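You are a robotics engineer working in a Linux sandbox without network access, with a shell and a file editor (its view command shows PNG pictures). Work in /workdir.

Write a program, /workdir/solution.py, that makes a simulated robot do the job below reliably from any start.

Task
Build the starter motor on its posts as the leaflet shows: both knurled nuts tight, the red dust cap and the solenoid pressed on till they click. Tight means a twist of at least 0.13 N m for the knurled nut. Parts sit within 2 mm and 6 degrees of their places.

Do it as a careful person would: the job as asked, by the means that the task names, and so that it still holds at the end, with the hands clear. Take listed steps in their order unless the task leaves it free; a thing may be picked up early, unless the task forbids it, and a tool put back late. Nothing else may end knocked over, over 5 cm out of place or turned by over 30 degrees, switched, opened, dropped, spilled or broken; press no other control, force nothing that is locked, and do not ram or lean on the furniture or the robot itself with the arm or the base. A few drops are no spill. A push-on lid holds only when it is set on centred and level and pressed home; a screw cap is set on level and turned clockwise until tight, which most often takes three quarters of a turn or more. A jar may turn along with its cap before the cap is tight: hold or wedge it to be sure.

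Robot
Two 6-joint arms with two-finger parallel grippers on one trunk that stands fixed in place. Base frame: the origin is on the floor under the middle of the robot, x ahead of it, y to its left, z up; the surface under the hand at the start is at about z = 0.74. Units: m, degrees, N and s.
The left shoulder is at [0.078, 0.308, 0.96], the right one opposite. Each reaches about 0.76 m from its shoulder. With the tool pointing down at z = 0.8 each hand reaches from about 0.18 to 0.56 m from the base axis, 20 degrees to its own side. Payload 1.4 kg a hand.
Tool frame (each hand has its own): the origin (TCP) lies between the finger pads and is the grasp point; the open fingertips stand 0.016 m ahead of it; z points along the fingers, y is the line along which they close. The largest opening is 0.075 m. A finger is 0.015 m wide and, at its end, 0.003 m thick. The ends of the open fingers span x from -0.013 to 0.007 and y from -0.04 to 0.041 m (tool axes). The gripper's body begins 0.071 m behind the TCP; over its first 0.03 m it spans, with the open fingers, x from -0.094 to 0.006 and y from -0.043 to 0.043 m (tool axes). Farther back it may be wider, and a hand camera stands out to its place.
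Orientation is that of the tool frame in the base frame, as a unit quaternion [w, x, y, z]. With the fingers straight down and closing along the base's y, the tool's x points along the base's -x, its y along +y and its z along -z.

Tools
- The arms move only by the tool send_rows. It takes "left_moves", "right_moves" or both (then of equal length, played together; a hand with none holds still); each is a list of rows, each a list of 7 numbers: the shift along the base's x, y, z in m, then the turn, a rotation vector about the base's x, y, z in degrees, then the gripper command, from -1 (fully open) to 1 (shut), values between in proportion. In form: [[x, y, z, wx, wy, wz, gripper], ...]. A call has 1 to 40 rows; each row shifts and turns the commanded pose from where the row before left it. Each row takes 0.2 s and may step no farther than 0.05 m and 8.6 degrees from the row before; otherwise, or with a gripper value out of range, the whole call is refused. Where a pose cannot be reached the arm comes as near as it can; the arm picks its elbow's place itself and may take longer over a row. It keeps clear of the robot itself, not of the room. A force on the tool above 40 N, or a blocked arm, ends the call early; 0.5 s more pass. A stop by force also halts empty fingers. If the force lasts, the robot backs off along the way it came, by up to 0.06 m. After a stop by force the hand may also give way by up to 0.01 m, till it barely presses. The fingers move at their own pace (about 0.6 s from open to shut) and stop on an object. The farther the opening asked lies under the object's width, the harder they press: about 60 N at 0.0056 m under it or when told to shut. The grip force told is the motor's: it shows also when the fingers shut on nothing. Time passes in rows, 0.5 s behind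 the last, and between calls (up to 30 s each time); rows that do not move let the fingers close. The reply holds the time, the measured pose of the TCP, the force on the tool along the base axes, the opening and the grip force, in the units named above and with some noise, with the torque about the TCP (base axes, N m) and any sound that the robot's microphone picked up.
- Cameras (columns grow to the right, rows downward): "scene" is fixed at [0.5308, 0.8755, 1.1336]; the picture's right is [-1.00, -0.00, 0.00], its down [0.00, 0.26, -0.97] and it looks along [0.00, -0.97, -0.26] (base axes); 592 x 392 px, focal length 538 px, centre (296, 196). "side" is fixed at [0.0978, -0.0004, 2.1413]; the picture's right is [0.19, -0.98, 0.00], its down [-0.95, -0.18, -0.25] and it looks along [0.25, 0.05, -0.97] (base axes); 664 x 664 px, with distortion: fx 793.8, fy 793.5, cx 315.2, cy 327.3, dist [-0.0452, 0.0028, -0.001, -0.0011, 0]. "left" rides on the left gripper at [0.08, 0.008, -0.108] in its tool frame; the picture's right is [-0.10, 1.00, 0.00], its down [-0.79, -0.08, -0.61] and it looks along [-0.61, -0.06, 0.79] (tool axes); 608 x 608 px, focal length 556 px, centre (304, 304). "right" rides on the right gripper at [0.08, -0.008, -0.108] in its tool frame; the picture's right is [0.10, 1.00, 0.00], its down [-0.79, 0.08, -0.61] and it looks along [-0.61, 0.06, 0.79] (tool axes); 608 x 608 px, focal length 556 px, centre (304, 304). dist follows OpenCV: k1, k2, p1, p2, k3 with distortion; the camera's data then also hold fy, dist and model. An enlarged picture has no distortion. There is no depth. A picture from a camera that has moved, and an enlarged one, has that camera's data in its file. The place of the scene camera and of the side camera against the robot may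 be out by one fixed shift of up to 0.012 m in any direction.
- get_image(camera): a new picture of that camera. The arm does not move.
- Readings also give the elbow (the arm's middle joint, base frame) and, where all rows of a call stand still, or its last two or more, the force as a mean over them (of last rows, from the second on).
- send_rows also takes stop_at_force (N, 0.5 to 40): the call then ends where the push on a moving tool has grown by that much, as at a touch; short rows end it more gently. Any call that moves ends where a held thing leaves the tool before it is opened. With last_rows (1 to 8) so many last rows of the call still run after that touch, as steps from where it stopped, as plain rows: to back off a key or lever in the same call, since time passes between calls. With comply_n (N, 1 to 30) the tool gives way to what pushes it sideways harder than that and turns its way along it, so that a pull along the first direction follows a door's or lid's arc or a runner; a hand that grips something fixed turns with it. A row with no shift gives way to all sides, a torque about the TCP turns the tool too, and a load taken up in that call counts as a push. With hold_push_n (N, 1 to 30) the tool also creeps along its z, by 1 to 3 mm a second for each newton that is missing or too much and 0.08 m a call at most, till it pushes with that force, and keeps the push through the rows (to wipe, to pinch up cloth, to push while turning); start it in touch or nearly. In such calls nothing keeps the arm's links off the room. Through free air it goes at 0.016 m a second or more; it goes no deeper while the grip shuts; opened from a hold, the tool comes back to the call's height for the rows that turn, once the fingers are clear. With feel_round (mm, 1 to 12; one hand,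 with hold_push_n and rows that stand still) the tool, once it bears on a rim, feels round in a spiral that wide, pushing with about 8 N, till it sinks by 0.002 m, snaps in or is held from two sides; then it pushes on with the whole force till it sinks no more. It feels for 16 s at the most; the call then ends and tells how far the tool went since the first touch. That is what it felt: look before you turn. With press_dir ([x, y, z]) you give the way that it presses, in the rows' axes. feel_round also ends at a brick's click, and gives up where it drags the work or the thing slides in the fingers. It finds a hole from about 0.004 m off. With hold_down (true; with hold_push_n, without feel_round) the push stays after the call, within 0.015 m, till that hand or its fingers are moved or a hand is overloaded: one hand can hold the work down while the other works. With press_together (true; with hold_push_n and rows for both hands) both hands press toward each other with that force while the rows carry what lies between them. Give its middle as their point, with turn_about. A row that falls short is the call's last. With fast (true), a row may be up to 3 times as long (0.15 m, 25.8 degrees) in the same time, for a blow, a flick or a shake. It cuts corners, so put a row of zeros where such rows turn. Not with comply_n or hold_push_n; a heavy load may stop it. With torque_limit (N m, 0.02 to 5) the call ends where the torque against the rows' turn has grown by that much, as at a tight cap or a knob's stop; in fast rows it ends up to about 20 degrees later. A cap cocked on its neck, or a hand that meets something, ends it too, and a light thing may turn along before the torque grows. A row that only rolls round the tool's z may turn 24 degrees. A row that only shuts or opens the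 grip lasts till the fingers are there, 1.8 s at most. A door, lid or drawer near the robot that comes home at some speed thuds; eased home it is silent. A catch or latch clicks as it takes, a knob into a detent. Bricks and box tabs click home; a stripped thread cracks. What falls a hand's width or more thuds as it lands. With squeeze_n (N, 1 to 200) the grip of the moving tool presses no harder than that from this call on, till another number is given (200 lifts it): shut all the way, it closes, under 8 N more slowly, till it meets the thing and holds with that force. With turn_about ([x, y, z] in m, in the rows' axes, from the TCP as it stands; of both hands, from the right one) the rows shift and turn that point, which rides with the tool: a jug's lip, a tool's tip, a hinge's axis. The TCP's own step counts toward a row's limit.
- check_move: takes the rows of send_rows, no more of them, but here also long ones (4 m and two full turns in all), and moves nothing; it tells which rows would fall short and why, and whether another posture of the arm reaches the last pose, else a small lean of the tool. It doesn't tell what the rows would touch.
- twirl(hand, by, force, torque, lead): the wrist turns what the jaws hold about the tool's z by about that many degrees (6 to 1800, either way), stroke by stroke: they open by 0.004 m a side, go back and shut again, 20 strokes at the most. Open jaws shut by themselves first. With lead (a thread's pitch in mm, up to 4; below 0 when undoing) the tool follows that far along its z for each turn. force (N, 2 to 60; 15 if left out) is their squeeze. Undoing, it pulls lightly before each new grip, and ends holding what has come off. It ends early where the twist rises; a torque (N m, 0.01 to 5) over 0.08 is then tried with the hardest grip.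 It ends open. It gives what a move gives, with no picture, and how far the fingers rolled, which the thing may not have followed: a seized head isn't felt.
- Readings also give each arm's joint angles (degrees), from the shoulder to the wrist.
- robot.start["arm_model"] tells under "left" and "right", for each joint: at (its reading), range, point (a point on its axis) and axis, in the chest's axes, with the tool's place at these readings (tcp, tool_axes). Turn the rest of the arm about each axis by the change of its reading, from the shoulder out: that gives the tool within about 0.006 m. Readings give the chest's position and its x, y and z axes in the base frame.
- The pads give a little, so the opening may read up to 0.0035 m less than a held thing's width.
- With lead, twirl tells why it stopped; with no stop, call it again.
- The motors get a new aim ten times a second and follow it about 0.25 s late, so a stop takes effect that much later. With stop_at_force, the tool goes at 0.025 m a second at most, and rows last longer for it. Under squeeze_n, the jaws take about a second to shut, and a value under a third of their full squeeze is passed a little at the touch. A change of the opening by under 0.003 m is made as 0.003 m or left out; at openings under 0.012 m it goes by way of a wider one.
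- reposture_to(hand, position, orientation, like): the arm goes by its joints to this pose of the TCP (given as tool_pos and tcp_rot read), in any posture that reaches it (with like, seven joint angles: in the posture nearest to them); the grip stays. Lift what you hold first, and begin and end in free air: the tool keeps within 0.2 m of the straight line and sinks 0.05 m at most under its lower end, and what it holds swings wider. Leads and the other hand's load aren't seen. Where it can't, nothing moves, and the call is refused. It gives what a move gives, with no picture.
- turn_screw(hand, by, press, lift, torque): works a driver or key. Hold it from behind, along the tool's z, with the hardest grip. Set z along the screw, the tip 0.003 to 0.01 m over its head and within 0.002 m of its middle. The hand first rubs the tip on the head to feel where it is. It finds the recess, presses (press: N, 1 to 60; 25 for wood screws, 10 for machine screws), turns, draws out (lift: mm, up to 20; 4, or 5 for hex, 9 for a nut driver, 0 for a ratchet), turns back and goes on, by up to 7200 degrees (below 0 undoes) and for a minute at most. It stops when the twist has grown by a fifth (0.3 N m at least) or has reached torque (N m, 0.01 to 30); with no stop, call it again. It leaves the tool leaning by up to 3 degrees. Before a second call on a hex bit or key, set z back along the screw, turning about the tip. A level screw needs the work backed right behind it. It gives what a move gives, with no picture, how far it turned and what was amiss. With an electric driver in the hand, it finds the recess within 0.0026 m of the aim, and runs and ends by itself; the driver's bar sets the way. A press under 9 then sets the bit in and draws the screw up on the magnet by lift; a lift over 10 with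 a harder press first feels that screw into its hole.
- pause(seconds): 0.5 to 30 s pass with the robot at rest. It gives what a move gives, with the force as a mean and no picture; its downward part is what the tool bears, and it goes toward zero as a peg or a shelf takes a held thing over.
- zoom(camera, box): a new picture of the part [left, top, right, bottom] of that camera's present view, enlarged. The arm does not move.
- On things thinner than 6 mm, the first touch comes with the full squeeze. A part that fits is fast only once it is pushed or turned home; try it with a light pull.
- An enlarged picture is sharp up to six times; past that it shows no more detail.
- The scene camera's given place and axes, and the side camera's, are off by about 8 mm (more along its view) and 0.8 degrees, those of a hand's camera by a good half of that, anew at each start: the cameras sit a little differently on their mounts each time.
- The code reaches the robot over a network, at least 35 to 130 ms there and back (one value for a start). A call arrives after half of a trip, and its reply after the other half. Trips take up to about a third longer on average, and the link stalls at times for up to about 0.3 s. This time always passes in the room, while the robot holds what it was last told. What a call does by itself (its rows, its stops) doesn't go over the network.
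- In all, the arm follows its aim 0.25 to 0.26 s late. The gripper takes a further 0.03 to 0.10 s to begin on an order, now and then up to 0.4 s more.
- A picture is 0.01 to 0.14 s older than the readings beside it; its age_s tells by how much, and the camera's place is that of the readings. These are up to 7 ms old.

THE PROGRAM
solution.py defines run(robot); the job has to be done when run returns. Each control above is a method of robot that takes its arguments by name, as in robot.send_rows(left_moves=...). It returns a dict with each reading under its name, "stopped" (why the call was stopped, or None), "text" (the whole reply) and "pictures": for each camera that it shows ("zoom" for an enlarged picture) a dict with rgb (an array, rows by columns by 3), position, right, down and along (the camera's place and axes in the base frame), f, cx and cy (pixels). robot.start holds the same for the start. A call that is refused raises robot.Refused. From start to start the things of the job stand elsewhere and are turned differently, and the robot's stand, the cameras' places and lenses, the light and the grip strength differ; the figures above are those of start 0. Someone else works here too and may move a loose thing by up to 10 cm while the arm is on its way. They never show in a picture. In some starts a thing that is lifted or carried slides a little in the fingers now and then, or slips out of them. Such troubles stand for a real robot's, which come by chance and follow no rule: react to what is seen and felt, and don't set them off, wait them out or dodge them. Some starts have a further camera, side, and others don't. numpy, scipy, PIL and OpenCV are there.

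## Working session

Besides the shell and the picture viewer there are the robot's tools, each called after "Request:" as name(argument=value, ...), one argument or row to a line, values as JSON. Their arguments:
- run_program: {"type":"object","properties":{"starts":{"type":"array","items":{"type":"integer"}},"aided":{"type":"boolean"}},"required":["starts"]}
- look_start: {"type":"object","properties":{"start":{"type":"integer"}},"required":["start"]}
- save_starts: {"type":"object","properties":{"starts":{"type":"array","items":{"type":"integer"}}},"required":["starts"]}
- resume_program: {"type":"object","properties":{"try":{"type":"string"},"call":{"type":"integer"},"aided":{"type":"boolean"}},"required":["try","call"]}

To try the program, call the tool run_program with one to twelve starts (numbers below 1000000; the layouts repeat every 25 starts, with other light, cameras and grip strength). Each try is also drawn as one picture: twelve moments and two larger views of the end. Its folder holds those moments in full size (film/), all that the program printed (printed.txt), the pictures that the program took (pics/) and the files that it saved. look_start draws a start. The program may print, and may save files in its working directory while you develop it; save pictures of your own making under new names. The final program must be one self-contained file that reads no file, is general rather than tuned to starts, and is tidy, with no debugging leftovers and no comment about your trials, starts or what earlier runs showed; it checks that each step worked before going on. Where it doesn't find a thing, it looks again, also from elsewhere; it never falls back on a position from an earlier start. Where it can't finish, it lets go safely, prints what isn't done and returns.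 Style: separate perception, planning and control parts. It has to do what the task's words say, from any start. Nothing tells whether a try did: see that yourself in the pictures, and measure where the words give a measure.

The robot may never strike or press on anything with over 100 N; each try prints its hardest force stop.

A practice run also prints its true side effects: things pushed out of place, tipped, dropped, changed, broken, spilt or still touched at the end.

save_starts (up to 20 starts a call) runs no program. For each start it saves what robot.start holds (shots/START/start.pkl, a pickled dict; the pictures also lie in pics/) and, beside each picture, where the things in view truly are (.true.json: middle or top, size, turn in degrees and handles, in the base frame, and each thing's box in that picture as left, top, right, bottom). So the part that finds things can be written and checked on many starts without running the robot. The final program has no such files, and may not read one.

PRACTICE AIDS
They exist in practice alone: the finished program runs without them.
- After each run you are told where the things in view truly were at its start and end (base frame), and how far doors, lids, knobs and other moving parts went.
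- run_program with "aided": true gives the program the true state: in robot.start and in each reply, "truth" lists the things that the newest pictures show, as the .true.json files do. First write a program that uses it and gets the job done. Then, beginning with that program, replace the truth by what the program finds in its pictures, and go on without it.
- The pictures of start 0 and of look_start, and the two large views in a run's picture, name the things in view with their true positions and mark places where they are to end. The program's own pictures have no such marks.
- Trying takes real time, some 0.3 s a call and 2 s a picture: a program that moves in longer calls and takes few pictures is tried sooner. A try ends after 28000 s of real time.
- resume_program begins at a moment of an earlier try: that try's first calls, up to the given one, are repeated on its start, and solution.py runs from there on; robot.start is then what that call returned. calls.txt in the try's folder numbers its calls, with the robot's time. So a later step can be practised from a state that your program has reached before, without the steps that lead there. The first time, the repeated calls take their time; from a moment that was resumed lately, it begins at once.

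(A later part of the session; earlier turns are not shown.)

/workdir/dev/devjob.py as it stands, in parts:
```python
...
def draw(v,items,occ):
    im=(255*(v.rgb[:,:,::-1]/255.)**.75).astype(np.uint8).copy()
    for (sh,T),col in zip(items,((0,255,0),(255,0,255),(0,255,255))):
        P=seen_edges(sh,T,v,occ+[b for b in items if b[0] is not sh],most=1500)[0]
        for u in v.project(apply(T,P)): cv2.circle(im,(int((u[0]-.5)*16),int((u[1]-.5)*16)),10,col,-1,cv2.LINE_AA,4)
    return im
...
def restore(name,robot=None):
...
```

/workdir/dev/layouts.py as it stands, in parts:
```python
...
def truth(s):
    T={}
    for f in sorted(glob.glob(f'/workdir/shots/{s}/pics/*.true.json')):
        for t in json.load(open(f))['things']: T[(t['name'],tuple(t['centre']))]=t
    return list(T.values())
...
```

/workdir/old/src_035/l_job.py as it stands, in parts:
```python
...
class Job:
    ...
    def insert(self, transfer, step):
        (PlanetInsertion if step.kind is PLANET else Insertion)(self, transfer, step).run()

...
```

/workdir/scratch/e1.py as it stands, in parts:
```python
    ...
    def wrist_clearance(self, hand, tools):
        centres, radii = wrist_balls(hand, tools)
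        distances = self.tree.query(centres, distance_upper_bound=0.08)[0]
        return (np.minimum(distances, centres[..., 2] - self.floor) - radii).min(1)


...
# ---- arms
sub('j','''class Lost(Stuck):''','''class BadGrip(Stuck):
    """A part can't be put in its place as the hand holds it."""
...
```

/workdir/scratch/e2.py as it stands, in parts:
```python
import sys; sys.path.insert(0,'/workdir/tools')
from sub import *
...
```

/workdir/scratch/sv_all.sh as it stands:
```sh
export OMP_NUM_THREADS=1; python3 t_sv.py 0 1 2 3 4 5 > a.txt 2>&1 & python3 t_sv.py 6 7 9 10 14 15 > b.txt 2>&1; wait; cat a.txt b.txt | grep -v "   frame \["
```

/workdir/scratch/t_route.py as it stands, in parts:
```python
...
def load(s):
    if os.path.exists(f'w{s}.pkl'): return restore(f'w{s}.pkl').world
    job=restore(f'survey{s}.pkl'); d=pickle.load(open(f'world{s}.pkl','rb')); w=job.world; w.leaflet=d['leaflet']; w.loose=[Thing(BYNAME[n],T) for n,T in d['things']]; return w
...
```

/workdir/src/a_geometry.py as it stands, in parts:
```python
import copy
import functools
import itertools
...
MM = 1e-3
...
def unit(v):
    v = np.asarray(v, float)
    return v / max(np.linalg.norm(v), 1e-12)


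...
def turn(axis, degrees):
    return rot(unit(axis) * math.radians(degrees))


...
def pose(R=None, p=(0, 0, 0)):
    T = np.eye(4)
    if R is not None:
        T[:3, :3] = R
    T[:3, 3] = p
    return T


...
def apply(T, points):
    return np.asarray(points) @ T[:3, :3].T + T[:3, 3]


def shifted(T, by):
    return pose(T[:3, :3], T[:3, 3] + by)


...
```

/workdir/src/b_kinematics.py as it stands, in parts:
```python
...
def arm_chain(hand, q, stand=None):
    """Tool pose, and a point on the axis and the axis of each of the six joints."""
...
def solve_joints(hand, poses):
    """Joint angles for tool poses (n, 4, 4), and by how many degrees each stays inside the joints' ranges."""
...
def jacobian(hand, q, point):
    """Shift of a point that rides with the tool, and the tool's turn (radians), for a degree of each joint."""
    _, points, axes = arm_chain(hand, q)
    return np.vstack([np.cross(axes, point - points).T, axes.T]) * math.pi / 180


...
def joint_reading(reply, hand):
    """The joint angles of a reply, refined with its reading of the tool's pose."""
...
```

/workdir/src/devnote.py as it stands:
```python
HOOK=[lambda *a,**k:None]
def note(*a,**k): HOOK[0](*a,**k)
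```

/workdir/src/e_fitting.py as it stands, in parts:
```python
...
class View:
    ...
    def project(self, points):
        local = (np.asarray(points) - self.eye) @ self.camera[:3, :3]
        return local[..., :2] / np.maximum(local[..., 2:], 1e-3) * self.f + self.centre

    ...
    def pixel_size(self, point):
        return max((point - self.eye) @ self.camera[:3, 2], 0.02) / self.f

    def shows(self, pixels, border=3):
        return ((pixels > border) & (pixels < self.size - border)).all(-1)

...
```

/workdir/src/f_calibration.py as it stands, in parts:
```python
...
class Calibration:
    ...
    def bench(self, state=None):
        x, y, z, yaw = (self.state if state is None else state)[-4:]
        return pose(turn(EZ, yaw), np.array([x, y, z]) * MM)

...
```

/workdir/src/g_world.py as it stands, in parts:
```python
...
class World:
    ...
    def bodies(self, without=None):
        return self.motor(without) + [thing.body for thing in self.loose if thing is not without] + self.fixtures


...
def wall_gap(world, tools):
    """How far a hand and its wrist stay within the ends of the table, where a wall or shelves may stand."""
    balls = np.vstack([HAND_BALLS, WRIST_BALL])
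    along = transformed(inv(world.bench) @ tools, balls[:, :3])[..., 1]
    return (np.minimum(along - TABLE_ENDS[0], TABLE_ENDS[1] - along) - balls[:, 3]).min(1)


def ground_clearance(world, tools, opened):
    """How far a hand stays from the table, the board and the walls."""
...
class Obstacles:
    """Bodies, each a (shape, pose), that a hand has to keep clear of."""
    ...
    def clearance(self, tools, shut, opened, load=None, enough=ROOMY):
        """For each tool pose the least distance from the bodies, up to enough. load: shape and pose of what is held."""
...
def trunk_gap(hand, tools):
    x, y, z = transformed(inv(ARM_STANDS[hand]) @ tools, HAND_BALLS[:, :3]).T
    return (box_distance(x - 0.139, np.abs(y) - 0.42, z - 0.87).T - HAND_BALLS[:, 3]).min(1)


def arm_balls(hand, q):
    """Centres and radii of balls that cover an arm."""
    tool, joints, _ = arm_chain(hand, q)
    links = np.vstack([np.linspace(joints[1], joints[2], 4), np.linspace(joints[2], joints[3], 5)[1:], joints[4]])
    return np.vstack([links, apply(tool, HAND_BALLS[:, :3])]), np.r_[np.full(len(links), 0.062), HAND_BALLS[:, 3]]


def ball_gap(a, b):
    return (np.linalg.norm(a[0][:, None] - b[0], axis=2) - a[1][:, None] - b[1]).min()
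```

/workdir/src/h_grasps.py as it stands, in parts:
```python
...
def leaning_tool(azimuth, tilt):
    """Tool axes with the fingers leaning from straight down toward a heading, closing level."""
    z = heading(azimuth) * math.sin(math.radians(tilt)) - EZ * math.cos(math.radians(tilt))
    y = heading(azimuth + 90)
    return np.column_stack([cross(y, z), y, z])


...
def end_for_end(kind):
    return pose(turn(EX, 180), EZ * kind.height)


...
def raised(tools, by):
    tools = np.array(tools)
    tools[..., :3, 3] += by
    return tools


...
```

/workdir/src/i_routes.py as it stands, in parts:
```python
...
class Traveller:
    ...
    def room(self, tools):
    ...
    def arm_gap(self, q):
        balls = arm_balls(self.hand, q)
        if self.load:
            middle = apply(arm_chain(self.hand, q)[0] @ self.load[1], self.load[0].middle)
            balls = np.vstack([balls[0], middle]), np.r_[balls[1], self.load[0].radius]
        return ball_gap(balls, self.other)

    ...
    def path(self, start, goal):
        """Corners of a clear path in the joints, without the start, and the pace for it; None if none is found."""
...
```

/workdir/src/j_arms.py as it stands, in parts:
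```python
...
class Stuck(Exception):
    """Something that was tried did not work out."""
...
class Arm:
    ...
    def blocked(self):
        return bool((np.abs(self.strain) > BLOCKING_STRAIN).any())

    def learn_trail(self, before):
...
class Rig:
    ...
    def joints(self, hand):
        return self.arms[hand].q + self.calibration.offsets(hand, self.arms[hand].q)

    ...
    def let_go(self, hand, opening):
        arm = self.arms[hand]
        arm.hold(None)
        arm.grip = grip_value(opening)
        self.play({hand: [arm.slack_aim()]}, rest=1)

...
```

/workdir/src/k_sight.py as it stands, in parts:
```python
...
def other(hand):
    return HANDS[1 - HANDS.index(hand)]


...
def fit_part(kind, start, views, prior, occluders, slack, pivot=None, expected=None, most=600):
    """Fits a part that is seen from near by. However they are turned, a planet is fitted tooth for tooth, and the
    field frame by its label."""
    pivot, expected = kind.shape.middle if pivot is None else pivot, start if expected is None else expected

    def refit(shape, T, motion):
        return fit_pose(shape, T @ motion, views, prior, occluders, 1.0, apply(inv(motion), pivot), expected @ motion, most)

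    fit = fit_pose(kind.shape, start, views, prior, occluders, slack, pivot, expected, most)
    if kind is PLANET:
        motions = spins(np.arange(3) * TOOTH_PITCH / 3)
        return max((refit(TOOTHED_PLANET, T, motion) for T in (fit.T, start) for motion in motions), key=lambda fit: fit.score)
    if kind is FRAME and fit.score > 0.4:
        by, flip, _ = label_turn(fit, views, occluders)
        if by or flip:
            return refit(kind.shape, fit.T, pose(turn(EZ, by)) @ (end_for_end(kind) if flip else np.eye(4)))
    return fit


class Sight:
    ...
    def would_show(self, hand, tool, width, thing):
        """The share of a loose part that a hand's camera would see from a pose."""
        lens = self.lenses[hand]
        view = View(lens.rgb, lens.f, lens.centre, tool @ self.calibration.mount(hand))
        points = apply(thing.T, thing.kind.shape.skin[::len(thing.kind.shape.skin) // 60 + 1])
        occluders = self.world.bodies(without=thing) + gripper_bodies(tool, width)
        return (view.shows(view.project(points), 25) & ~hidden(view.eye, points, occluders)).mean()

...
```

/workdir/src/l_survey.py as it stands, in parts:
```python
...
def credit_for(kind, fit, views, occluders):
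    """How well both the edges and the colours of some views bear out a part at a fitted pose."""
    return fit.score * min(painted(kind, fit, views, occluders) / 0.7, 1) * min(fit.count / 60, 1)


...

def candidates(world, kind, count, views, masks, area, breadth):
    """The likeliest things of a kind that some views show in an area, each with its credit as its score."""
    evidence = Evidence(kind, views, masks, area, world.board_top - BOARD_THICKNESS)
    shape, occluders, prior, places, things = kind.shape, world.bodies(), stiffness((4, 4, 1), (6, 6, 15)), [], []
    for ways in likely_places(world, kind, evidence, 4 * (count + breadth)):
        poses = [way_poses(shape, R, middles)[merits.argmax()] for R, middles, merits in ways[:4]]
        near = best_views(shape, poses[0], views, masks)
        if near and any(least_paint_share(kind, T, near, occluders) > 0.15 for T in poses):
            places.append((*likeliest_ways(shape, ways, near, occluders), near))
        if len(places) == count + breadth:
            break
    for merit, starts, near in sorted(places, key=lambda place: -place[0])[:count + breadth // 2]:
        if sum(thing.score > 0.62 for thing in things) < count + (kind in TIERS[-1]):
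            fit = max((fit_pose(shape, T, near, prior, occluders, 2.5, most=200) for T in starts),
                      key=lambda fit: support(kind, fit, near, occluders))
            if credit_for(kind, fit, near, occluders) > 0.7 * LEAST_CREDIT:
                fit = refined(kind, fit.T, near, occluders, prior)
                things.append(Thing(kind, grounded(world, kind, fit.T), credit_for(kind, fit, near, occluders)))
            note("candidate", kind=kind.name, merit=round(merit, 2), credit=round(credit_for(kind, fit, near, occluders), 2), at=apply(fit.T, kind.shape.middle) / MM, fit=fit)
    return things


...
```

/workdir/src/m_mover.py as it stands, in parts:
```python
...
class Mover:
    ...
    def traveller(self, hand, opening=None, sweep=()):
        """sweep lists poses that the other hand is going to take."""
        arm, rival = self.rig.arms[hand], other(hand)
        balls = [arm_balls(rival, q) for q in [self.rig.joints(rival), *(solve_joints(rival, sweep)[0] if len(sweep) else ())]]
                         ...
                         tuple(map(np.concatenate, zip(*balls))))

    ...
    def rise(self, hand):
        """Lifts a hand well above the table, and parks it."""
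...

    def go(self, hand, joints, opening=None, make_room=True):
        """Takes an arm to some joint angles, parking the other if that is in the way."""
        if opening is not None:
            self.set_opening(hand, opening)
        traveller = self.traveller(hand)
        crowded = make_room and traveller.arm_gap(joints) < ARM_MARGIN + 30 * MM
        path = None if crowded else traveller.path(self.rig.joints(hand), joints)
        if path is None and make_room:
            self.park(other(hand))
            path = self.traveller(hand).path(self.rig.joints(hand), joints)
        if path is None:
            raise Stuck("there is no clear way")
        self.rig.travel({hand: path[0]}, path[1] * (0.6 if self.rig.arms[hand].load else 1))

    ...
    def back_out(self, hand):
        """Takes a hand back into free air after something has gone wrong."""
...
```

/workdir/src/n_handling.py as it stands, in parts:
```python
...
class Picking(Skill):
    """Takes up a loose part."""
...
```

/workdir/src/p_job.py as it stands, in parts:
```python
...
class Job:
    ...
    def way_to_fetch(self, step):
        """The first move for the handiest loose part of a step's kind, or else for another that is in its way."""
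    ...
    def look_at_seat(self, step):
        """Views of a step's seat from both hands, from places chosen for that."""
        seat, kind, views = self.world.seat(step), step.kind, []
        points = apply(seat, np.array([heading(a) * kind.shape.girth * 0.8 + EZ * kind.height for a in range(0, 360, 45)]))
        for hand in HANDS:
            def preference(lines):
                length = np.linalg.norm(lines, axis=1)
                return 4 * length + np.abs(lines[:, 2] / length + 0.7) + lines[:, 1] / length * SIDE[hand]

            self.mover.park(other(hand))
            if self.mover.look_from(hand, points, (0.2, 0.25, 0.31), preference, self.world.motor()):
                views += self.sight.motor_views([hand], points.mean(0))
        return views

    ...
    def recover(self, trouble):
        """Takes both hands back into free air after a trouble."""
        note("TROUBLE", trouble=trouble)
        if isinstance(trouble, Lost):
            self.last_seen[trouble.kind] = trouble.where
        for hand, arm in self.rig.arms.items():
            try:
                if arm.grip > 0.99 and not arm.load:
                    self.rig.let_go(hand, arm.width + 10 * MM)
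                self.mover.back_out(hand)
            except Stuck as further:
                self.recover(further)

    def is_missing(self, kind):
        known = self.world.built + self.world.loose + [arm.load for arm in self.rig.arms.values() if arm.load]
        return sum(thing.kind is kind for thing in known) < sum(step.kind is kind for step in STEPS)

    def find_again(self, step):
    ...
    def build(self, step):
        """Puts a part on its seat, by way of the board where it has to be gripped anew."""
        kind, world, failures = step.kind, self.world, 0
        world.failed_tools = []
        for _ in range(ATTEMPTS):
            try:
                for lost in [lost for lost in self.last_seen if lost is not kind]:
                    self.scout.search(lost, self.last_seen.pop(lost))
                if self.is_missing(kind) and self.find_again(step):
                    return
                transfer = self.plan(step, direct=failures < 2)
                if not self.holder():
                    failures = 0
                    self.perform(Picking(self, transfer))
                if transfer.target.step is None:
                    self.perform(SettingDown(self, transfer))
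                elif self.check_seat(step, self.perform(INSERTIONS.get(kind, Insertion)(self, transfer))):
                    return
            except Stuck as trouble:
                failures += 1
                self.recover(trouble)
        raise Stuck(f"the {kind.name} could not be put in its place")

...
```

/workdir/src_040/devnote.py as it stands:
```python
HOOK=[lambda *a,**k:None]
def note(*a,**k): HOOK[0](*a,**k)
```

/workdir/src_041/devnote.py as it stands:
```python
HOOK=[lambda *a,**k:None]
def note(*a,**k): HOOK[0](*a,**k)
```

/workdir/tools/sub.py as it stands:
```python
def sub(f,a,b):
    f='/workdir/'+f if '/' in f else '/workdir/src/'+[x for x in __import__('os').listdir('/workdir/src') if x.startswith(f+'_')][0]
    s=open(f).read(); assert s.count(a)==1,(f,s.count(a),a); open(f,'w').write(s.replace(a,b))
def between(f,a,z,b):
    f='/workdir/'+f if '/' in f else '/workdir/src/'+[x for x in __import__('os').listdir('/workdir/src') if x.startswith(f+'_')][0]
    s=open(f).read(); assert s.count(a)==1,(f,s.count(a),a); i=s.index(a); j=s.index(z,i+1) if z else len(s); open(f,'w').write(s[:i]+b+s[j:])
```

```bash
cd /workdir/scratch; cat > t_way.py <<'EOF'
from t_route import *
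job=restore('/workdir/runs/041_start38/s1.pkl'); w=job.world; st=STEPS[1]
tr=job.way_to_fetch(st); P=Picking(job,tr); h=tr.hand; print(h,P.thing.middle/MM,P.thing.T[:3,2],tr.take,'bench',w.bench[:3,3])
goal=raised(P.goal,tr.take.way); q=solve_joints(h,goal)[0][0]; print(job.rig.joints(h),q,job.rig.joints(other(h)))
T=job.mover.traveller(h,tr.take.opening); print('room start/goal',T.room(np.array([job.rig.tool(h),goal]))/MM,'arm gap',T.arm_gap(job.rig.joints(h)),T.arm_gap(q))
print(T.path(job.rig.joints(h),q))
nearer = [raised(P.goal, unit(tr.take.way) * d) for d in np.arange(min(np.linalg.norm(tr.take.way), 0.05), 0.012, -0.005)]
print([job.sight.would_show(h, tool, tr.take.opening, P.thing) for tool in nearer])
for o in HANDS:
    tool = pose(leaning_tool(10 * SIDE[o], 10), (0.3, 0.42 * SIDE[o], 1.04)); tool = shifted(tool, EY * SIDE[o] * min(wall_gap(w, tool[None])[0] - 0.035, 0))
    T=job.mover.traveller(o); print(o,T.room(np.array([job.rig.tool(o),tool]))/MM,T.arm_gap(job.rig.joints(o)),T.path(job.rig.joints(o),solve_joints(o,tool)[0][0]))
EOF
python3 t_way.py; grep -A12 "^102 " ../runs/041_start38/notes.txt | cut -c1-200
```

```text
left [283.96  56.46 753.94] [-0.36 -0.02  0.93] Access(cost=np.float64(1.4396049497941708), index=np.int64(947), lift=np.float64(0.0), opening=np.float64(0.0302), way=array([-0.01, -0.  ,  0.03]), carry=array([-0.01, -0.  ,  0.03])) bench [0.42 0.11 0.75]
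[ 19.22 -26.05 130.02  46.9   78.69  40.58] [ 56.83  62.56  66.15  82.42 105.45   8.93] [ 37.01  41.09  94.48  -1.03  46.19 -34.16]
room start/goal [22. 22.] arm gap 0.037724875379933624 -0.04466450731523096
None
[np.float64(1.0), np.float64(1.0), np.float64(1.0), np.float64(1.0)]
left [22. 22.] 0.037724875379933624 (array([[-25.83,   1.33,  89.28,  80.24,  87.56, -15.65]]), 1.0)
right [ 8.89 22.  ] 0.03772487537993363 None
102 216.7 TROUBLE trouble there is no clear way
103 216.7 == kind shift fork hand right cost 2.1 tilt -20.0 lift 0.0 direct False
104 261.3 locate score [0.51] n [204] moved [ 0.59 -2.19  0.06  0.03  0.82  1.49] paint 0.68
105 264.6 at grip miss [-0.19 -0.14  0.55 -0.19  0.3  -0.15]
106 266.2 shut width 0.0067 miss [ 0.02 -0.16  0.44 -0.29  0.21 -0.14]
107 285.1 set over 5.323559672281708 strain [-0.04  0.78  0.4  -0.96 -0.95 -0.03]
108 287.3 == kind shift fork hand left cost 2.6 tilt 0.0 lift 0.008 direct True
109 300.7 locate score [0.8] n [196] moved [-1.33  4.78 -0.11  0.22  0.15  0.77] paint 0.8
110 307.4 at grip miss [-0.98  0.8  -0.22  0.26 -0.06  0.  ]
111 309.2 shut width 0.0109 miss [-0.93  0.65 -0.29  0.26 -0.09 -0.04]
112 321.8 load score [0.79 0.79] n [161 170] anchors [0.85 0.81] moved [-0.06 -0.52  0.97 -0.27  0.17  0.29]
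113 321.8 miss miss [ 1.52 -0.36 -7.48 -0.03 -0.42 -0.18] foot [ 0.3  -0.66 69.18]
114 323.6 load score [0.81 0.76] n [159 171] anchors [0.84 0.82] moved [ 0.    0.02 -0.04  0.16 -0.2  -0.02]
```

View /workdir/runs/041_start31/n/316_load.jpg

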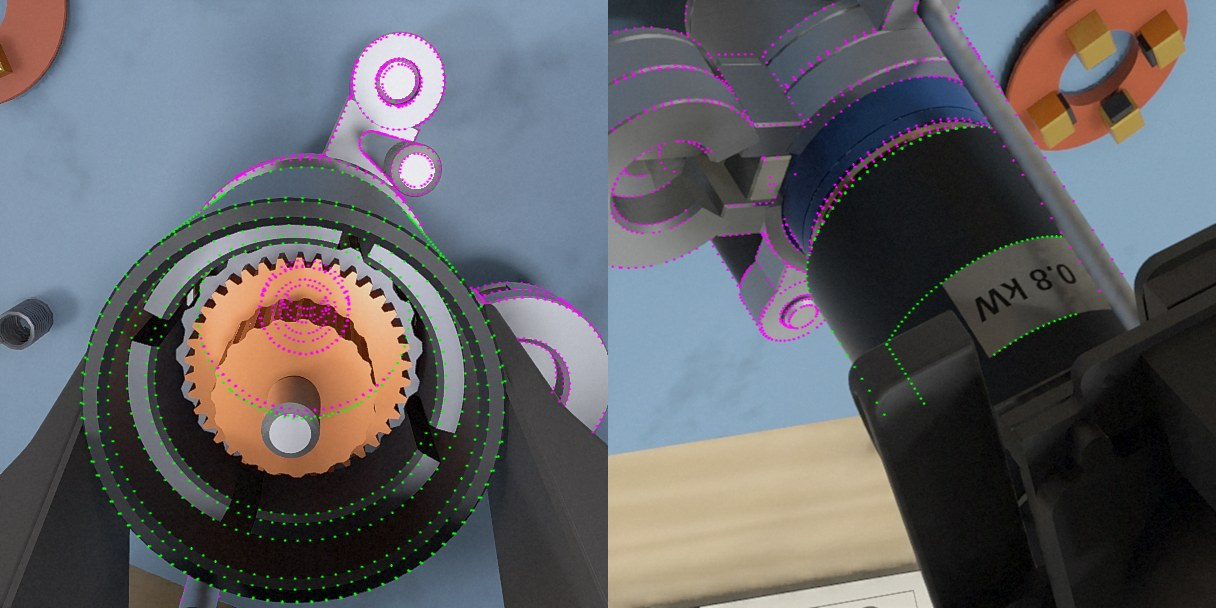

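```bash
cd /workdir; grep -n "def label_turn" -A32 src/*.py | cut -d- -f3- | cut -c1-200; grep -n "class Label" -A28 src/c_solids.py; grep -n "label_turn" src/*.py | cut -c1-150
```

```text
src/ee_colours.py:93:def label_turn(fit, views, occluders):
    """The turn that brings the label of a fitted field frame to where some views show it, whether the frame has to go
    end for end as well, and whether the views leave no doubt of that turn."""
    turns, heights = np.arange(-180, 180, 3), np.arange(19.5, 61) * MM
    normals = np.array([heading(LABEL.middle + a) for a in turns])
    votes = np.zeros((len(turns), len(heights)))
    for view, T in zip(views, fit.seen_at):
        points = apply(T, normals[:, None] * LABEL.r + np.outer(heights, EZ))
        facing = ((view.eye - points) * (normals @ T[:3, :3].T)[:, None]).sum(2) / np.linalg.norm(view.eye - points, axis=2)
        pixels = view.project(points)
        shown = (facing > 0.15) & view.shows(pixels)
        shown[shown] = ~hidden(view.eye, points[shown], [*occluders, *view.hands])
        columns, rows = pixels.clip(0, view.size - 1).astype(int).transpose(2, 0, 1)
        light = np.log(view.rgb[rows, columns].mean(2) + 12)
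        plain = shown & (np.abs(heights - FRAME.height / 2) > 14 * MM)
        light -= (light * plain).sum(1, keepdims=True) / np.maximum(plain.sum(1, keepdims=True), 1)
        votes += np.clip(4 * light - 1, -1, 1) * shown * facing * (plain.sum(1, keepdims=True) > 2)
    band = (heights > LABEL.z0) & (heights < LABEL.z1)
    windows = np.abs(wrap(turns[:, None] - turns)) < LABEL.half
    upright, flipped = (windows @ votes[:, rows].mean(1) - 0.01 * np.abs(turns) for rows in (band, band[::-1]))
    flip = flipped.max() > 1.1 * max(upright.max(), 0) + 0.3
    merits = flipped if flip else upright
    best = turns[merits.argmax()]
    return best, flip, merits.max() > max(merits[np.abs(wrap(turns - best)) > 10].max() + 0.5, 0.5)
113:class Label:
114-    """A sticker round the side of a tube, in mm and degrees. It has edges but no bulk."""
115-
116-    outline = True
117-
118-    def __init__(self, r, z0, z1, middle, half):
119-        self.r, self.z0, self.z1, self.middle, self.half = r * MM, z0 * MM, z1 * MM, middle, half
120-
121-    def placed(self, T):
122-        return Label(self.r / MM, (self.z0 + T[2, 3]) / MM, (self.z1 + T[2, 3]) / MM, self.middle + yaw_of(T[:3, 0]), self.half)
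123-
124-    def edges(self):
125-        out = np.array([heading(self.middle + a) for a in np.linspace(-self.half, self.half, 40)])
126-        for z in (self.z0, self.z1):
127-            yield out * self.r + EZ * z, np.cross(EZ, out), out, out, 0.0
128-        for end in (out[0], out[-1]):
129-            faces = np.tile(end, (16, 1))
130-            yield faces * self.r + np.outer(np.linspace(self.z0, self.z1, 16), EZ), 0 * faces + EZ, faces, faces, 0.0
131-
132-    def surface(self):
133-        return ()
134-
135-    def covers(self, points):
136-        x, y, z = points.T
137-        return ((np.hypot(x, y) > self.r - MM) & (z > self.z0) & (z < self.z1)
138-                & (np.abs(wrap(np.degrees(np.arctan2(y, x)) - self.middle)) < self.half))
139-
140-
141-def prism(outline, z0, z1, paint, **options):
src/ee_colours.py:93:def label_turn(fit, views, occluders):
src/k_sight.py:28:        by, flip, _ = label_turn(fit, views, occluders)
src/l_survey.py:271:        if not label_turn(fit_pose(FRAME.shape, thing.T, views, stiffness(1, 1), occluders, 1.0), views, occluders)[2]:
```

```bash
cd /workdir; python3 - <<'EOF'
import sys; sys.path.insert(0,'/workdir/tools')
from sub import *
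sub('k','''            return refit(kind.shape, fit.T, pose(turn(EZ, by)) @ (end_for_end(kind) if flip else np.eye(4)))
''','''            turned = refit(kind.shape, fit.T, pose(turn(EZ, by)) @ (end_for_end(kind) if flip else np.eye(4)))
            return turned if (turned.scores > fit.scores - 0.07).all() else fit
''')
sub('j','''class BadGrip(Stuck):''','''class NoWay(Stuck):
    """An arm has no clear way to where it should go."""


class BadGrip(Stuck):''')
sub('m','raise Stuck("there is no clear way")','raise NoWay("there is no clear way")')
sub('m','''    def go(self, hand, joints''','''    def park_both(self):
        """Takes both hands up and out to their sides, whichever of them can go first."""
        try:
            self.rise(HANDS[0])
        except NoWay:
            pass
        for hand in HANDS[::-1]:
            self.rise(hand)

    def go(self, hand, joints''')
sub('mm','''        for hand in HANDS:
            self.mover.rise(hand)
''','''        self.mover.park_both()
''')
sub('p','''                for hand in HANDS:
                    self.mover.rise(hand)
''','''                self.mover.park_both()
''')
sub('p','''            try:
                for lost in [lost''','''            try:
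                if isinstance(last_trouble, NoWay):
                    last_trouble = None
                    self.mover.park_both()
                for lost in [lost''')
EOF
cat > scratch/t_blk.py <<'EOF'
"""t_blk.py RUN state t..."""
from t_route import *
run,state=sys.argv[1:3]; job=restore(f'/workdir/runs/{run}/{state}.pkl'); w=job.world; L=pickle.load(open(f'/workdir/runs/{run}/log.pkl','rb'))
for t in map(float,sys.argv[3:]):
    E=[e for e in L if 't' in e['reply'] and t-4<e['reply']['t']<t+.1 and e['call']=='send_rows']
    for e in E:
        r=e['reply']; h=[x for x in HANDS if x+'_moves' in e['kw']][0]; q=joint_reading(r,h); T=job.calibration.tool(Posture(h,q,0)); qo=joint_reading(r,other(h))
        names=[(b[0],b[1]) for b in w.bodies()]; out=[]
        for b in names:
            O=Obstacles([b]); c,cw=O.clearance(T[None],r[h+'_width'],r[h+'_width'])[0],O.wrist_clearance(h,T[None])[0]
            nm=next((k.name for k in KINDS if k.shape is b[0]),'housing' if b[0] is HOUSING else 'leaflet' if b[0] is LEAFLET else 'fix')
            if c<8*MM or cw<20*MM: out.append('%s hand %.0f wrist %.0f'%(nm,c/MM,cw/MM))
        print('%.1f'%r['t'],h,'q',q.round(1),'aim-q',(e['aims'][h][0]-q).round(2),'tcp',(T[:3,3]/MM).round(),'F',r[h+'_wrist_force'],'gnd %.0f trunk %.0f arms %.0f'%(ground_clearance(w,T[None],r[h+'_width'])[0]/MM,trunk_gap(h,T[None])[0]/MM,ball_gap(arm_balls(h,q),arm_balls(other(h),qo))/MM),out)
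    print()
EOF
cd scratch; python3 t_blk.py 041_start31 s17 1725.8 1732.8; python3 t_blk.py 041_start38 nuts 1182.2;  python3 t_blk.py 041_start41 s17 1629.6 1655.9; grep -B3 TROUBLE ../runs/041_start44/notes.txt ../runs/041_start112/notes.txt -h | grep -v "^--" | cut -c1-190 | grep -v candidate
```

```text
1722.9 right q [ 35.3  59.1  62.3  80.4  98.2 -10.3] aim-q [ 0.67 -0.97  1.26 -0.43  0.8   0.78] tcp [ 369. -112.  809.] F [-3.3, -2.9, 0.9] gnd 39 trunk 172 arms 315 []
1724.8 right q [ 34.5  63.5  61.4  79.1  96.5 -11.6] aim-q [ 0.   -1.72  2.89 -1.83 -0.12  0.17] tcp [ 368. -116.  782.] F [-3.4, -2.7, 0.8] gnd 12 trunk 169 arms 329 []
1725.8 right q [ 34.2  63.4  61.5  78.7  96.4 -11.4] aim-q [ 0.21 -1.85  2.94 -1.39  0.01  0.72] tcp [ 369. -116.  781.] F [-1.3, -0.5, 1.4] gnd 12 trunk 171 arms 331 []

1728.9 right q [ 34.5  61.5  60.3  82.1  96.6 -11.2] aim-q [ 0.54 -2.77  2.72 -1.28  0.7   0.47] tcp [ 368. -115.  802.] F [4.4, 1.3, -1.5] gnd 33 trunk 170 arms 322 []
1729.9 right q [ 34.5  61.5  60.3  82.1  96.6 -11.2] aim-q [ 0.65 -2.77  2.72 -1.28  0.7   0.47] tcp [ 368. -115.  802.] F [3.7, 1.8, -0.4] gnd 33 trunk 170 arms 322 []
1731.6 right q [ 34.4  61.4  61.5  79.   95.7 -12.3] aim-q [ 0.55 -2.71  2.47 -1.43  0.16  0.42] tcp [ 372. -111.  793.] F [1.1, 0.7, -1.0] gnd 24 trunk 174 arms 325 []
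1732.8 right q [ 34.4  61.2  63.5  77.2  95.8 -12.3] aim-q [ 0.55 -2.47  2.   -0.81  0.09  0.43] tcp [ 369. -113.  787.] F [2.2, 1.9, -2.0] gnd 18 trunk 171 arms 328 []

1179.8 right q [ 30.5  -9.1 112.6  33.8  71.3 -20.4] aim-q [ 0.2   0.04 -0.6   0.17 -0.11 -0.23] tcp [ 347.  -83. 1017.] F [2.4, 1.3, 2.5] gnd 249 trunk 178 arms 89 []
1182.2 left q [25.2 43.5 47.  80.1 88.6  4. ] aim-q [-0.19 -1.05  1.81 -0.62 -0.52  0.23] tcp [457. 108. 964.] F [2.4, -1.2, 1.0] gnd 195 trunk 268 arms 87 []

1626.3 right q [ 26.3  40.8 117.2 -72.9  11.5   7.1] aim-q [ 0.03  1.85  0.14  0.5   0.08 -0.39] tcp [376.  45. 925.] F [0.0, -1.8, 1.1] gnd 67 trunk 184 arms 38 []
1628.3 right q [ 26.4  41.  117.2 -73.4  11.5   7.1] aim-q [ 0.13  2.59  0.13  1.03  0.65 -0.78] tcp [376.  45. 925.] F [-1.2, -1.9, 3.3] gnd 66 trunk 183 arms 38 []
1629.6 right q [ 26.5  41.4 117.2 -74.8  11.4   7.2] aim-q [-0.02  3.06  0.1   2.4   0.96 -1.04] tcp [375.  46. 924.] F [-2.9, -2.4, 5.9] gnd 65 trunk 182 arms 36 []

1652.5 right q [ 42.1  33.  112.6  36.7  89.2 -46.7] aim-q [-0.29  0.29  0.63 -0.64  0.25 -0.42] tcp [ 310. -106.  775.] F [0.0, 0.1, 0.7] gnd 6 trunk 81 arms 299 []
1653.7 right q [ 42.1  29.5 110.5  42.7  89.3 -46.8] aim-q [-0.29 -0.88  0.03 -0.13  0.17 -0.32] tcp [ 310. -106.  802.] F [-0.8, -1.1, -1.4] gnd 33 trunk 82 arms 293 []
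1655.9 right q [ 49.   48.1  85.4  73.9 107.7 -34.8] aim-q [ 2.55  9.01 -7.51  7.19  6.3   4.35] tcp [ 309. -116.  824.] F [0.7, 0.5, 0.7] gnd 55 trunk 84 arms 255 ['housing hand 14 wrist 17', 'armature hand 14 wrist 10', 'field frame hand 14 wrist -2', 'brush plate hand 14 wrist -4', 'end bracket hand 14 wrist -8', 'dust cap hand 14 wrist 4', 'knurled nut hand 14 wrist 10', 'return spring hand 14 wrist 20']

 63 128.6 locate score [0.61] n [348] moved [-0.12  2.41 -0.01 -0.97  2.29 -0.01] paint 0.81
 64 132.3 at grip miss [-0.78 -0.67  0.09 -0.08 -0.03 -0.47]
 65 133.7 shut width 0.0343 miss [-1.04 -0.17 -0.1  -0.06  0.   -0.32]
 66 136.4 TROUBLE trouble the grip has missed the pinion drive
STEP s4 call 195 t 373 real 796 in calls 481 cpu 91 MB 365
128 372.9 == kind planet gear hand left cost 2.5 tilt 0.0 lift 0.0 direct False
129 388.9 locate score [0.09] n [207] moved [-7.46 -7.02  0.16  0.38  0.06  8.32] paint 0.08
130 388.9 TROUBLE trouble the planet gear is not where it was
225 550.7 miss miss [ 0.05  0.12 -0.35  0.83 -0.75  0.97] foot [ 0.6  -0.09 72.85]
226 550.7 load score [0.67 0.74] n [186 180] anchors [0.72 0.74] moved [ 0.    0.   -0.03 -0.1   0.07  0.07]
227 550.7 miss miss [ 0.11 -0.57 -0.33  0.93 -0.81  0.9 ] foot [ 0.61 -0.05 72.83]
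228 550.7 TROUBLE trouble the planet gear does not catch its pin
365 712.1 swing foot [-1.8  -1.88 68.72] strain [-0.12  0.51 -0.35  0.35  0.44  0.01]
366 712.1 load score [0.64 0.72] n [193 171] anchors [0.7  0.73] moved [0.02 0.15 0.1  0.76 0.07 0.06]
367 712.1 caught? foot [-0.69 -1.07 70.18] tilt 0.4722553208195544 last 68.82417100482238
368 712.1 TROUBLE trouble the planet gear does not catch its pin
STEP nuts call 1037 t 1445 real 3787 in calls 3045 cpu 319 MB 365
624 1459.9 nut score [0.26 0.87] n [106 121] moved [-0.19  0.03  5.63 -0.06  0.12  0.07] anchors [0.29 0.75]
625 1462.1 blocked strain [-0.19  1.44 -2.22  1.03  0.    0.38]
626 1462.1 TROUBLE trouble the hand has met something
676 1745.2 nut score [0.83 0.87] n [106 107] moved [-0.16 -0.01 -0.4  -0.4   0.2   0.01] anchors [0.68 0.61]
677 1757.0 nut score [0.15 0.83] n [107 121] moved [-0.17  0.13  0.06 -0.07  0.14  0.02] anchors [0.35 0.71]
678 1759.2 blocked strain [-0.02  1.44 -2.57  1.97  0.41  0.16]
679 1759.2 TROUBLE trouble the hand has met something
730 1907.4 set over 0.22816569997685665 strain [-0.01  0.57  0.32 -0.29  0.05 -0.47]
731 1909.7 == kind solenoid hand right cost 1.6 tilt 50.0 lift 0.0 direct True
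732 1912.3 stopped text ['stopped in row 10 (right hand): the arm was blocked (forearm on something outside); the commanded pose is now the measured one']
733 1912.3 TROUBLE trouble a move was cut short
125 398.7 set over 1.5012804191948392 strain [-0.09  0.84  0.39 -0.96  0.01 -0.03]
126 400.8 == kind planet gear hand left cost 4.7 tilt -30.0 lift 0.01 direct True
127 416.1 locate score [0.83] n [224] moved [-0.03  0.2   0.3   0.8   0.28 23.74] paint 0.85
128 416.1 TROUBLE trouble the planet gear lies otherwise than was planned for
299 741.8 set over 0.8135544057867872 strain [-0.    0.32  0.12  0.34 -0.17  0.03]
300 743.9 == kind planet gear hand left cost 3.6 tilt -15.0 lift 0.01 direct True
301 753.6 locate score [0.9] n [215] moved [-0.4   2.3   0.26  0.57  0.55 24.34] paint 0.82
302 753.6 TROUBLE trouble the planet gear lies otherwise than was planned for
STEP s12 call 725 t 1042 real 2527 in calls 1844 cpu 253 MB 375
408 1041.9 == kind dust cap hand right cost 2.7 tilt 0.0 lift 0.0 direct False
409 1060.1 locate score [0.11] n [199] moved [ 1.09 -1.93  0.03  0.11  0.22 -0.01] paint 0.0
410 1060.1 TROUBLE trouble the dust cap is not where it was
```

```bash
cd /workdir; python3 - <<'EOF'
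import sys; sys.path.insert(0,'/workdir/tools')
from sub import *
sub('p','''                if isinstance(last_trouble, NoWay):
                    last_trouble = None
                    self.mover.park_both()
''','')
between('p','''        for hand, arm in self.rig.arms.items():
            try:''','    def is_missing','''        try:
            for hand, arm in self.rig.arms.items():
                if arm.grip > 0.99 and not arm.load:
                    self.rig.let_go(hand, arm.width + 10 * MM)
                self.mover.back_out(hand)
            if isinstance(trouble, NoWay):
                with contextlib.suppress(NoWay):
                    self.mover.park_both()
        except Stuck as further:
            self.recover(further)

''')
sub('m','''        try:
            self.rise(HANDS[0])
        except NoWay:
            pass
''','''        with contextlib.suppress(NoWay):
            self.rise(HANDS[0])
''')
sub('a','import copy\n','import contextlib\nimport copy\n')
sub('j','''        return bool((np.abs(self.strain) > BLOCKING_STRAIN).any())
''','''        lag = jacobian(self.hand, self.q, arm_chain(self.hand, self.q)[0][:3, 3])[:3] @ self.strain
        return bool((np.abs(self.strain) > BLOCKING_STRAIN).any() and np.linalg.norm(lag) > 8 * MM)
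''')
EOF
head -20 src/a_geometry.py; cat tools/build.py; cd scratch; python3 - <<'EOF'
from t_route import *
for h,q,s in (('right',[34.2,63.4,61.5,78.7,96.4,-11.4],[0.46,-1.47,2.18,-0.84,0.45,0.4]),('right',[34.4,61.2,63.5,77.2,95.8,-12.3],[0.3,-2.1,1.24,-0.26,0.54,0.75]),('left',[25.2,43.5,47,80.1,88.6,4],[0.12,-0.84,2.14,-0.68,0.02,0.24]),('right',[26.5,41.4,117.2,-74.8,11.4,7.2],[-0.05,1.82,-0.11,1.66,0.82,-0.72])):
    q=np.array(q); print(jacobian(h,q,arm_chain(h,q)[0][:3,3])[:3]@s/MM)
EOF
```

```text
import contextlib
import copy
import functools
import itertools
import math

import cv2
import numpy as np
from scipy.spatial import KDTree
from scipy.spatial.transform import Rotation

from devnote import note

MM = 1e-3
EX, EY, EZ = np.eye(3)


def unit(v):
    v = np.asarray(v, float)
    return v / max(np.linalg.norm(v), 1e-12)
"""build.py [out]: joins src into one self-contained file"""
import ast,sys,re
HEAD='''"""Builds the starter motor on its posts.

Every part is a model of tubes and blocks. The hands' cameras find the parts, and measure them against the motor, by
fitting the edges of these models to pictures. A planner picks the hand and the grip for each part, with a regrip on
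the board where one is needed. Each part is then lined up over its seat under the eyes of both cameras, let down,
and checked where it sits before the next one is fetched.

Poses are 4 x 4 matrices in the base frame and in metres, unless a comment says otherwise. Angles are in degrees.
"""
import copy
import functools
import itertools
import math
from collections import namedtuple

import cv2
import numpy as np
from scipy.spatial import ConvexHull
from scipy.spatial.transform import Rotation
'''
SECTIONS=[('Models: geometry, the arms, the parts and the work place','a_geometry b_kinematics c_solids d_parts g_world'),
          ('Perception','e_fitting ee_colours f_calibration k_sight l_survey'),
          ('Planning','h_grasps i_routes'),
          ('Control','j_arms m_mover mm_scout n_handling o_insertion'),
          ('The job','p_job')]
def clean(name):
    text=open(f'/workdir/src/{name}.py').read(); lines=text.split('\n'); drop=set()
    for node in ast.walk(ast.parse(text)):
        if isinstance(node,(ast.Import,ast.ImportFrom)) or (isinstance(node,ast.Expr) and isinstance(node.value,ast.Call) and getattr(node.value.func,'id','')=='note'):
            drop|=set(range(node.lineno-1,node.end_lineno))
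    return '\n'.join(l for k,l in enumerate(lines) if k not in drop).strip('\n')
out=HEAD
for title,names in SECTIONS:
    out+='\n\n# '+'='*118+'\n# '+title+'\n# '+'='*118+'\n\n'+'\n\n\n'.join(map(clean,names.split()))+'\n'
ast.parse(out); assert not re.search(r'\bnote\b',out)
open(sys.argv[1] if sys.argv[1:] else '/workdir/solution.py','w').write(out); print(out.count('\n'),'lines; longest',max(map(len,out.split('\n'))))
[-3.92 -0.4   3.02]
[0.16 1.18 9.72]
[-4.19  0.81 -2.86]
[  1.51  -0.24 -15.85]
```

```bash
cd /workdir; sed -i 's/^import copy$/import contextlib\nimport copy/; s/^from scipy.spatial import ConvexHull$/from scipy.spatial import ConvexHull, KDTree/' tools/build.py; python3 tools/build.py scratch/clean.py && python3 -c "
import sys; sys.path.insert(0,'/workdir/scratch'); import clean; print('ok')"; cat solution.py; cd scratch; export OMP_NUM_THREADS=1; (python3 t_sv.py 0 3 > a.txt 2>&1 & python3 t_sv.py 9 15 > b.txt 2>&1; wait; cat a.txt b.txt | cut -c1-300); rm -rf ../src_042; cp -r ../src ../src_042
```

```text
3862 lines; longest 156
ok
import sys
sys.path.insert(0, '/workdir/dev')
from devjob import drive
def run(robot):
    drive(robot)
START 0 missing [] 1+35 s
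   frame [ 2.3  4.9 -1.7] [ 0.39 -0.01  0.02]
   field frame 0.65, cap 0.84 t0, solenoid 0.83 t90, end bracket 0.68, solenoid plunger 0.70, shift fork 0.66, planet carrier 0.63
START 3 missing [] 1+32 s
   frame [ 4.4 -3.1 -1.4] [-0.33 -0.03 -0.02]
   cap 0.79 t42, solenoid 0.78 t90, planet carrier 0.67
START 9 missing [] 2+34 s
   frame [-4.7 -3.6 -0.4] [-0.5   0.01  0.02]
   cap 0.81 t0, solenoid 0.84 t90, ring gear 0.65, pinion drive 0.67, shift fork 0.70, solenoid plunger 0.69
START 15 missing [] 1+33 s
   frame [ 3.5  3.1 -1.4] [ 0.05 -0.04 -0.04]
   field frame 0.67, cap 0.79 t0, solenoid 0.89 t90, planet carrier 0.68 BAD([ 79. 358. -20.] tilt 76/0 yaw -3), shift fork 0.64, planet gear 0.68
```

```bash
cd /workdir/scratch; export OMP_NUM_THREADS=1; python3 t_sv.py 15 v 2>&1 | grep -i "carrier\|plunger" | cut -c1-250; python3 -c "
import sys; sys.path.insert(0,'/workdir/dev')
from layouts import truth
for x in truth(15): print(x['name'],x['centre'],x.get('tilt'),x.get('size'))
"; sed -n 30,50p t_sv.py
```

```text
    planet carrier 0.25 0.68 [771. 170. 751.] [0.743 0.74  0.55 ] 30
    solenoid plunger 0.34 0.71 [326. -38. 761.] [0.754 0.677 0.687] 33
   field frame 0.67, cap 0.79 t0, solenoid 0.89 t90, planet carrier 0.68 BAD([ 79. 358. -20.] tilt 76/0 yaw -3), shift fork 0.64, planet gear 0.68
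pinion drive [0.47, -0.082, 0.773] 0 [0.036, 0.036, 0.042]
shift fork [0.686, 0.321, 0.748] 0 [0.063, 0.03, 0.016]
ring gear [0.381, 0.282, 0.762] 0 [0.052, 0.052, 0.02]
planet carrier [0.688, -0.191, 0.773] 0 [0.037, 0.037, 0.067]
planet gear [0.348, 0.017, 0.747] 90 [0.016, 0.016, 0.008]
planet gear [0.345, -0.214, 0.744] 0 [0.016, 0.016, 0.008]
planet gear [0.333, -0.118, 0.744] 180 [0.016, 0.016, 0.008]
gear cover plate [0.327, 0.201, 0.751] 11 [0.052, 0.052, 0.013]
starter armature [0.552, 0.41, 0.791] 0 [0.042, 0.042, 0.102]
field frame [0.705, 0.13, 0.77] 90 [0.06, 0.06, 0.08]
brush plate [0.478, 0.214, 0.759] 0 [0.06, 0.06, 0.014]
end bracket [0.497, 0.318, 0.764] 0 [0.06, 0.092, 0.024]
solenoid plunger [0.323, -0.04, 0.762] 0 [0.022, 0.022, 0.045]
return spring [0.318, 0.082, 0.751] 0 [0.013, 0.013, 0.022]
knurled nut [0.402, -0.09, 0.758] 0 [0.018, 0.018, 0.012]
knurled nut [0.368, 0.092, 0.758] 0 [0.018, 0.018, 0.012]
    good=[r for r in rows if r[1] and np.linalg.norm(r[2])<.014]; out=[]
    A=lambda p: np.array([[1,0,0,-p[1],0,p[2]*0],[0,1,0,p[0],0,0],[0,0,1,0,p[1],-p[0]]])
    from scipy.optimize import least_squares
    sol=least_squares(lambda z: np.concatenate([A(r[0].middle)@z-r[2] for r in good])/MM,np.zeros(6),loss='soft_l1',x_scale=.01).x
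    print('   frame',(A(w.bench[:3,3])@sol/MM).round(1),np.degrees(sol[3:]).round(2))
    for t,x,d in rows:
        off=A(t.middle)@sol
        tilt=angle_between(t.T[:3,2],EZ); 
        if x:
            dt=tilt-x['tilt']; dt=min(abs(dt),abs(180-tilt-x['tilt'])) if t.kind.flips else dt
            dy=wrap(yaw_of(t.T[:3,0])-x['yaw']-{BRUSH_PLATE:45,FORK:0}.get(t.kind,90),t.kind.period) if t.kind.period and x['tilt']<30 else 0
            bad=np.linalg.norm(d-off)>3*MM or abs(dt)>8 or abs(dy)>7
            (bad or t.score<.7) and out.append('%s %.2f'%(t.kind.name,t.score)+(' BAD(%s tilt %.0f/%.0f yaw %.0f)'%(((d-off)/MM).round(),tilt,x['tilt'],dy) if bad else ''))
        else: out.append('%s %.2f%s'%(t.kind.name.split()[-1],t.score,' t%.0f'%tilt))
    print('  ',', '.join(out),flush=True)
    overlay(w,V,f'sv{s}.jpg'); pickle.dump(dict(bench=w.bench,board=w.board,leaflet=L,things=[(t.kind.name,t.T) for t in w.loose]),open(f'world{s}.pkl','wb'))
```

```bash
cd /workdir/scratch; cat > t_c15.py <<'EOF'
from t_sv import *
job,V=load(15); d=pickle.load(open('world15.pkl','rb')); T=next(T for n,T in d['things'] if n=='planet carrier'); ims=[]; print(d['leaflet'][:3,3])
for p in (apply(T,CARRIER.shape.middle),np.array([.691,-.188,.773])):
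  row=[]
  for v in V:
    u=v.project(p)
    if v.shows(u,30):
        h=70*MM/v.pixel_size(p); S=350; A=np.array([[S/2/h,0,S/2-u[0]*S/2/h],[0,S/2/h,S/2-u[1]*S/2/h]])
        row.append(cv2.warpAffine(draw(v,[(CARRIER.shape,T)],[]),A,(S,S),flags=cv2.INTER_CUBIC))
  ims+=(row+[np.zeros((350,350,3),np.uint8)]*4)[:4]
cv2.imwrite('o.jpg',np.vstack([np.hstack(ims[i:i+4]) for i in range(0,len(ims),4)]))
EOF
python3 t_c15.py
```

```text
[0.773 0.084 0.739]
```

View /workdir/scratch/o.jpg

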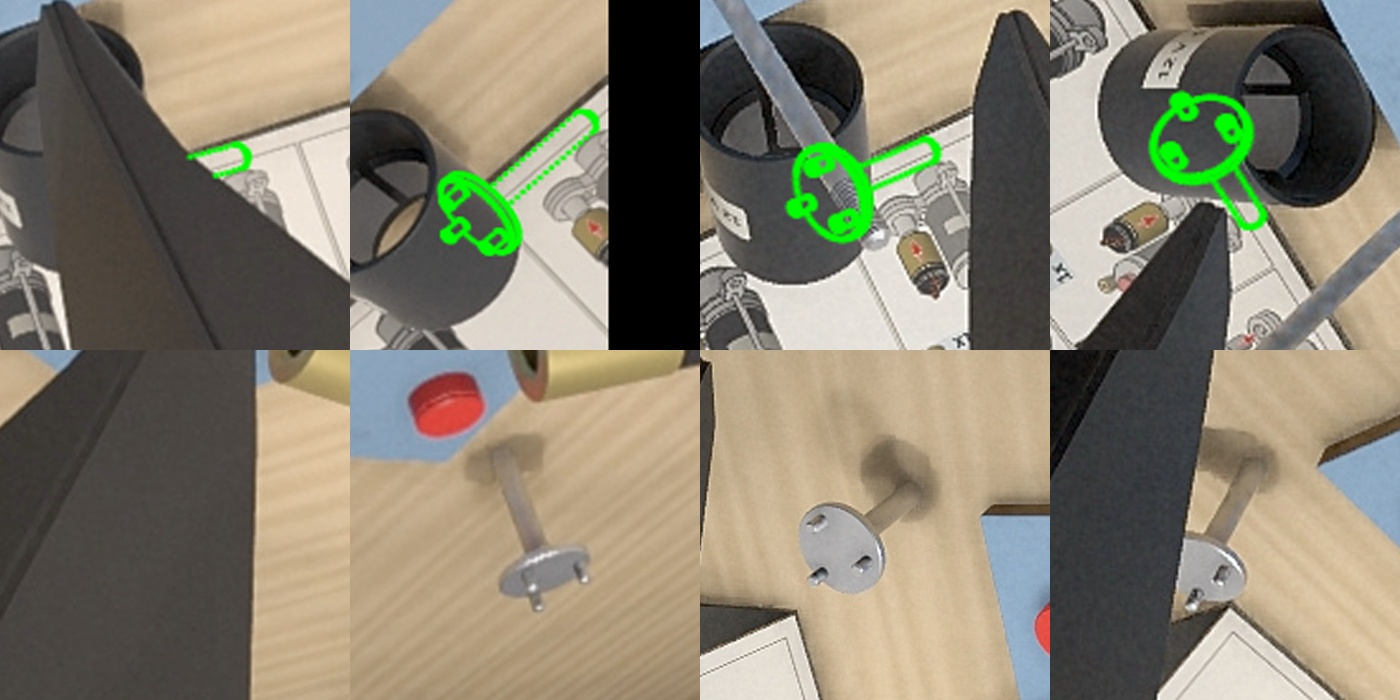

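```bash
cd /workdir; python3 - <<'EOF'
import sys; sys.path.insert(0,'/workdir/tools')
from sub import *
sub('l','''def candidates(world''','''def pierces_leaflet(world, shape, T):
    foot, _, _, head = LEAFLET.solids[0].top
    x, y, z = (apply(inv(world.leaflet) @ T, shape.skin) - foot * [1, 0, 1]).T
    return ((x - z * head[0] / head[2] > 5 * MM) & (np.abs(y) < abs(foot[1]) - 5 * MM)).any()


def candidates(world''')
sub('l','''            if credit_for(kind, fit, near, occluders) > 0.7 * LEAST_CREDIT:
''','''            if credit_for(kind, fit, near, occluders) > 0.7 * LEAST_CREDIT and not pierces_leaflet(world, shape, fit.T):
''')
EOF
cd scratch; python3 -c "
from t_route import *
print(LEAFLET.solids[0].top)"; time sh sv_all.sh | cut -c1-300
```

```text
[[ 0.   -0.21  0.  ]
 [ 0.    0.21  0.  ]
 [ 0.15  0.21  0.26]
 [ 0.15 -0.21  0.26]]
START 0 missing [] 2+38 s
   field frame 0.65, cap 0.84 t0, solenoid 0.83 t90, end bracket 0.68, solenoid plunger 0.70, shift fork 0.66, planet carrier 0.63
START 1 missing [] 2+34 s
   cap 0.82 t0, solenoid 0.83 t90, solenoid plunger 0.68, planet carrier 0.59
START 2 missing [] 1+40 s
   cap 0.87 t7, solenoid 0.73 t90, planet carrier 0.66, solenoid plunger 0.65, knurled nut 0.82 BAD([1. 1. 1.] tilt 10/0 yaw 0), return spring 0.68
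START 3 missing [] 1+35 s
   cap 0.79 t42, solenoid 0.78 t90, planet carrier 0.67
START 4 missing [] 1+35 s
   field frame 0.83 BAD([1. 1. 0.] tilt 180/0 yaw 3), cap 0.92 t180, solenoid 0.48 t90, planet carrier 0.65
START 5 missing [] 1+33 s
   cap 0.80 t0, solenoid 0.87 t90, end bracket 0.68, solenoid plunger 0.69, return spring 0.49
START 6 missing [] 2+35 s
   field frame 0.72 BAD([-0.  1. -0.] tilt 13/13 yaw 109), cap 0.85 t6, solenoid 0.88 t90, ring gear 0.37 BAD([-5. -1. 16.] tilt 90/0 yaw 0), planet carrier 0.65, planet gear 0.67
START 7 missing [] 2+42 s
   field frame 0.56 BAD([6. 3. 0.] tilt 0/0 yaw 1), cap 0.67 t0, solenoid 0.33 t85
START 9 missing [] 1+37 s
   cap 0.81 t0, solenoid 0.84 t90, ring gear 0.65, pinion drive 0.67, shift fork 0.70, solenoid plunger 0.69
START 10 missing [] 1+33 s
   field frame 0.67, cap 0.85 t0, solenoid 0.81 t108, shift fork 0.67, planet carrier 0.64, planet gear 0.84 BAD([-403.  478.    4.] tilt 90/0 yaw 0)
START 14 missing [] 1+36 s
   field frame 0.84 BAD([ 1.  0. -0.] tilt 180/0 yaw -16), cap 0.88 t0, solenoid 0.77 t106, planet carrier 0.69, return spring 0.68
START 15 missing [] 2+33 s
   field frame 0.67, cap 0.79 t0, solenoid 0.89 t90, shift fork 0.64, planet carrier 0.62, planet gear 0.68
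real	3m51.668s
user	6m25.365s
sys	0m1.564s
```

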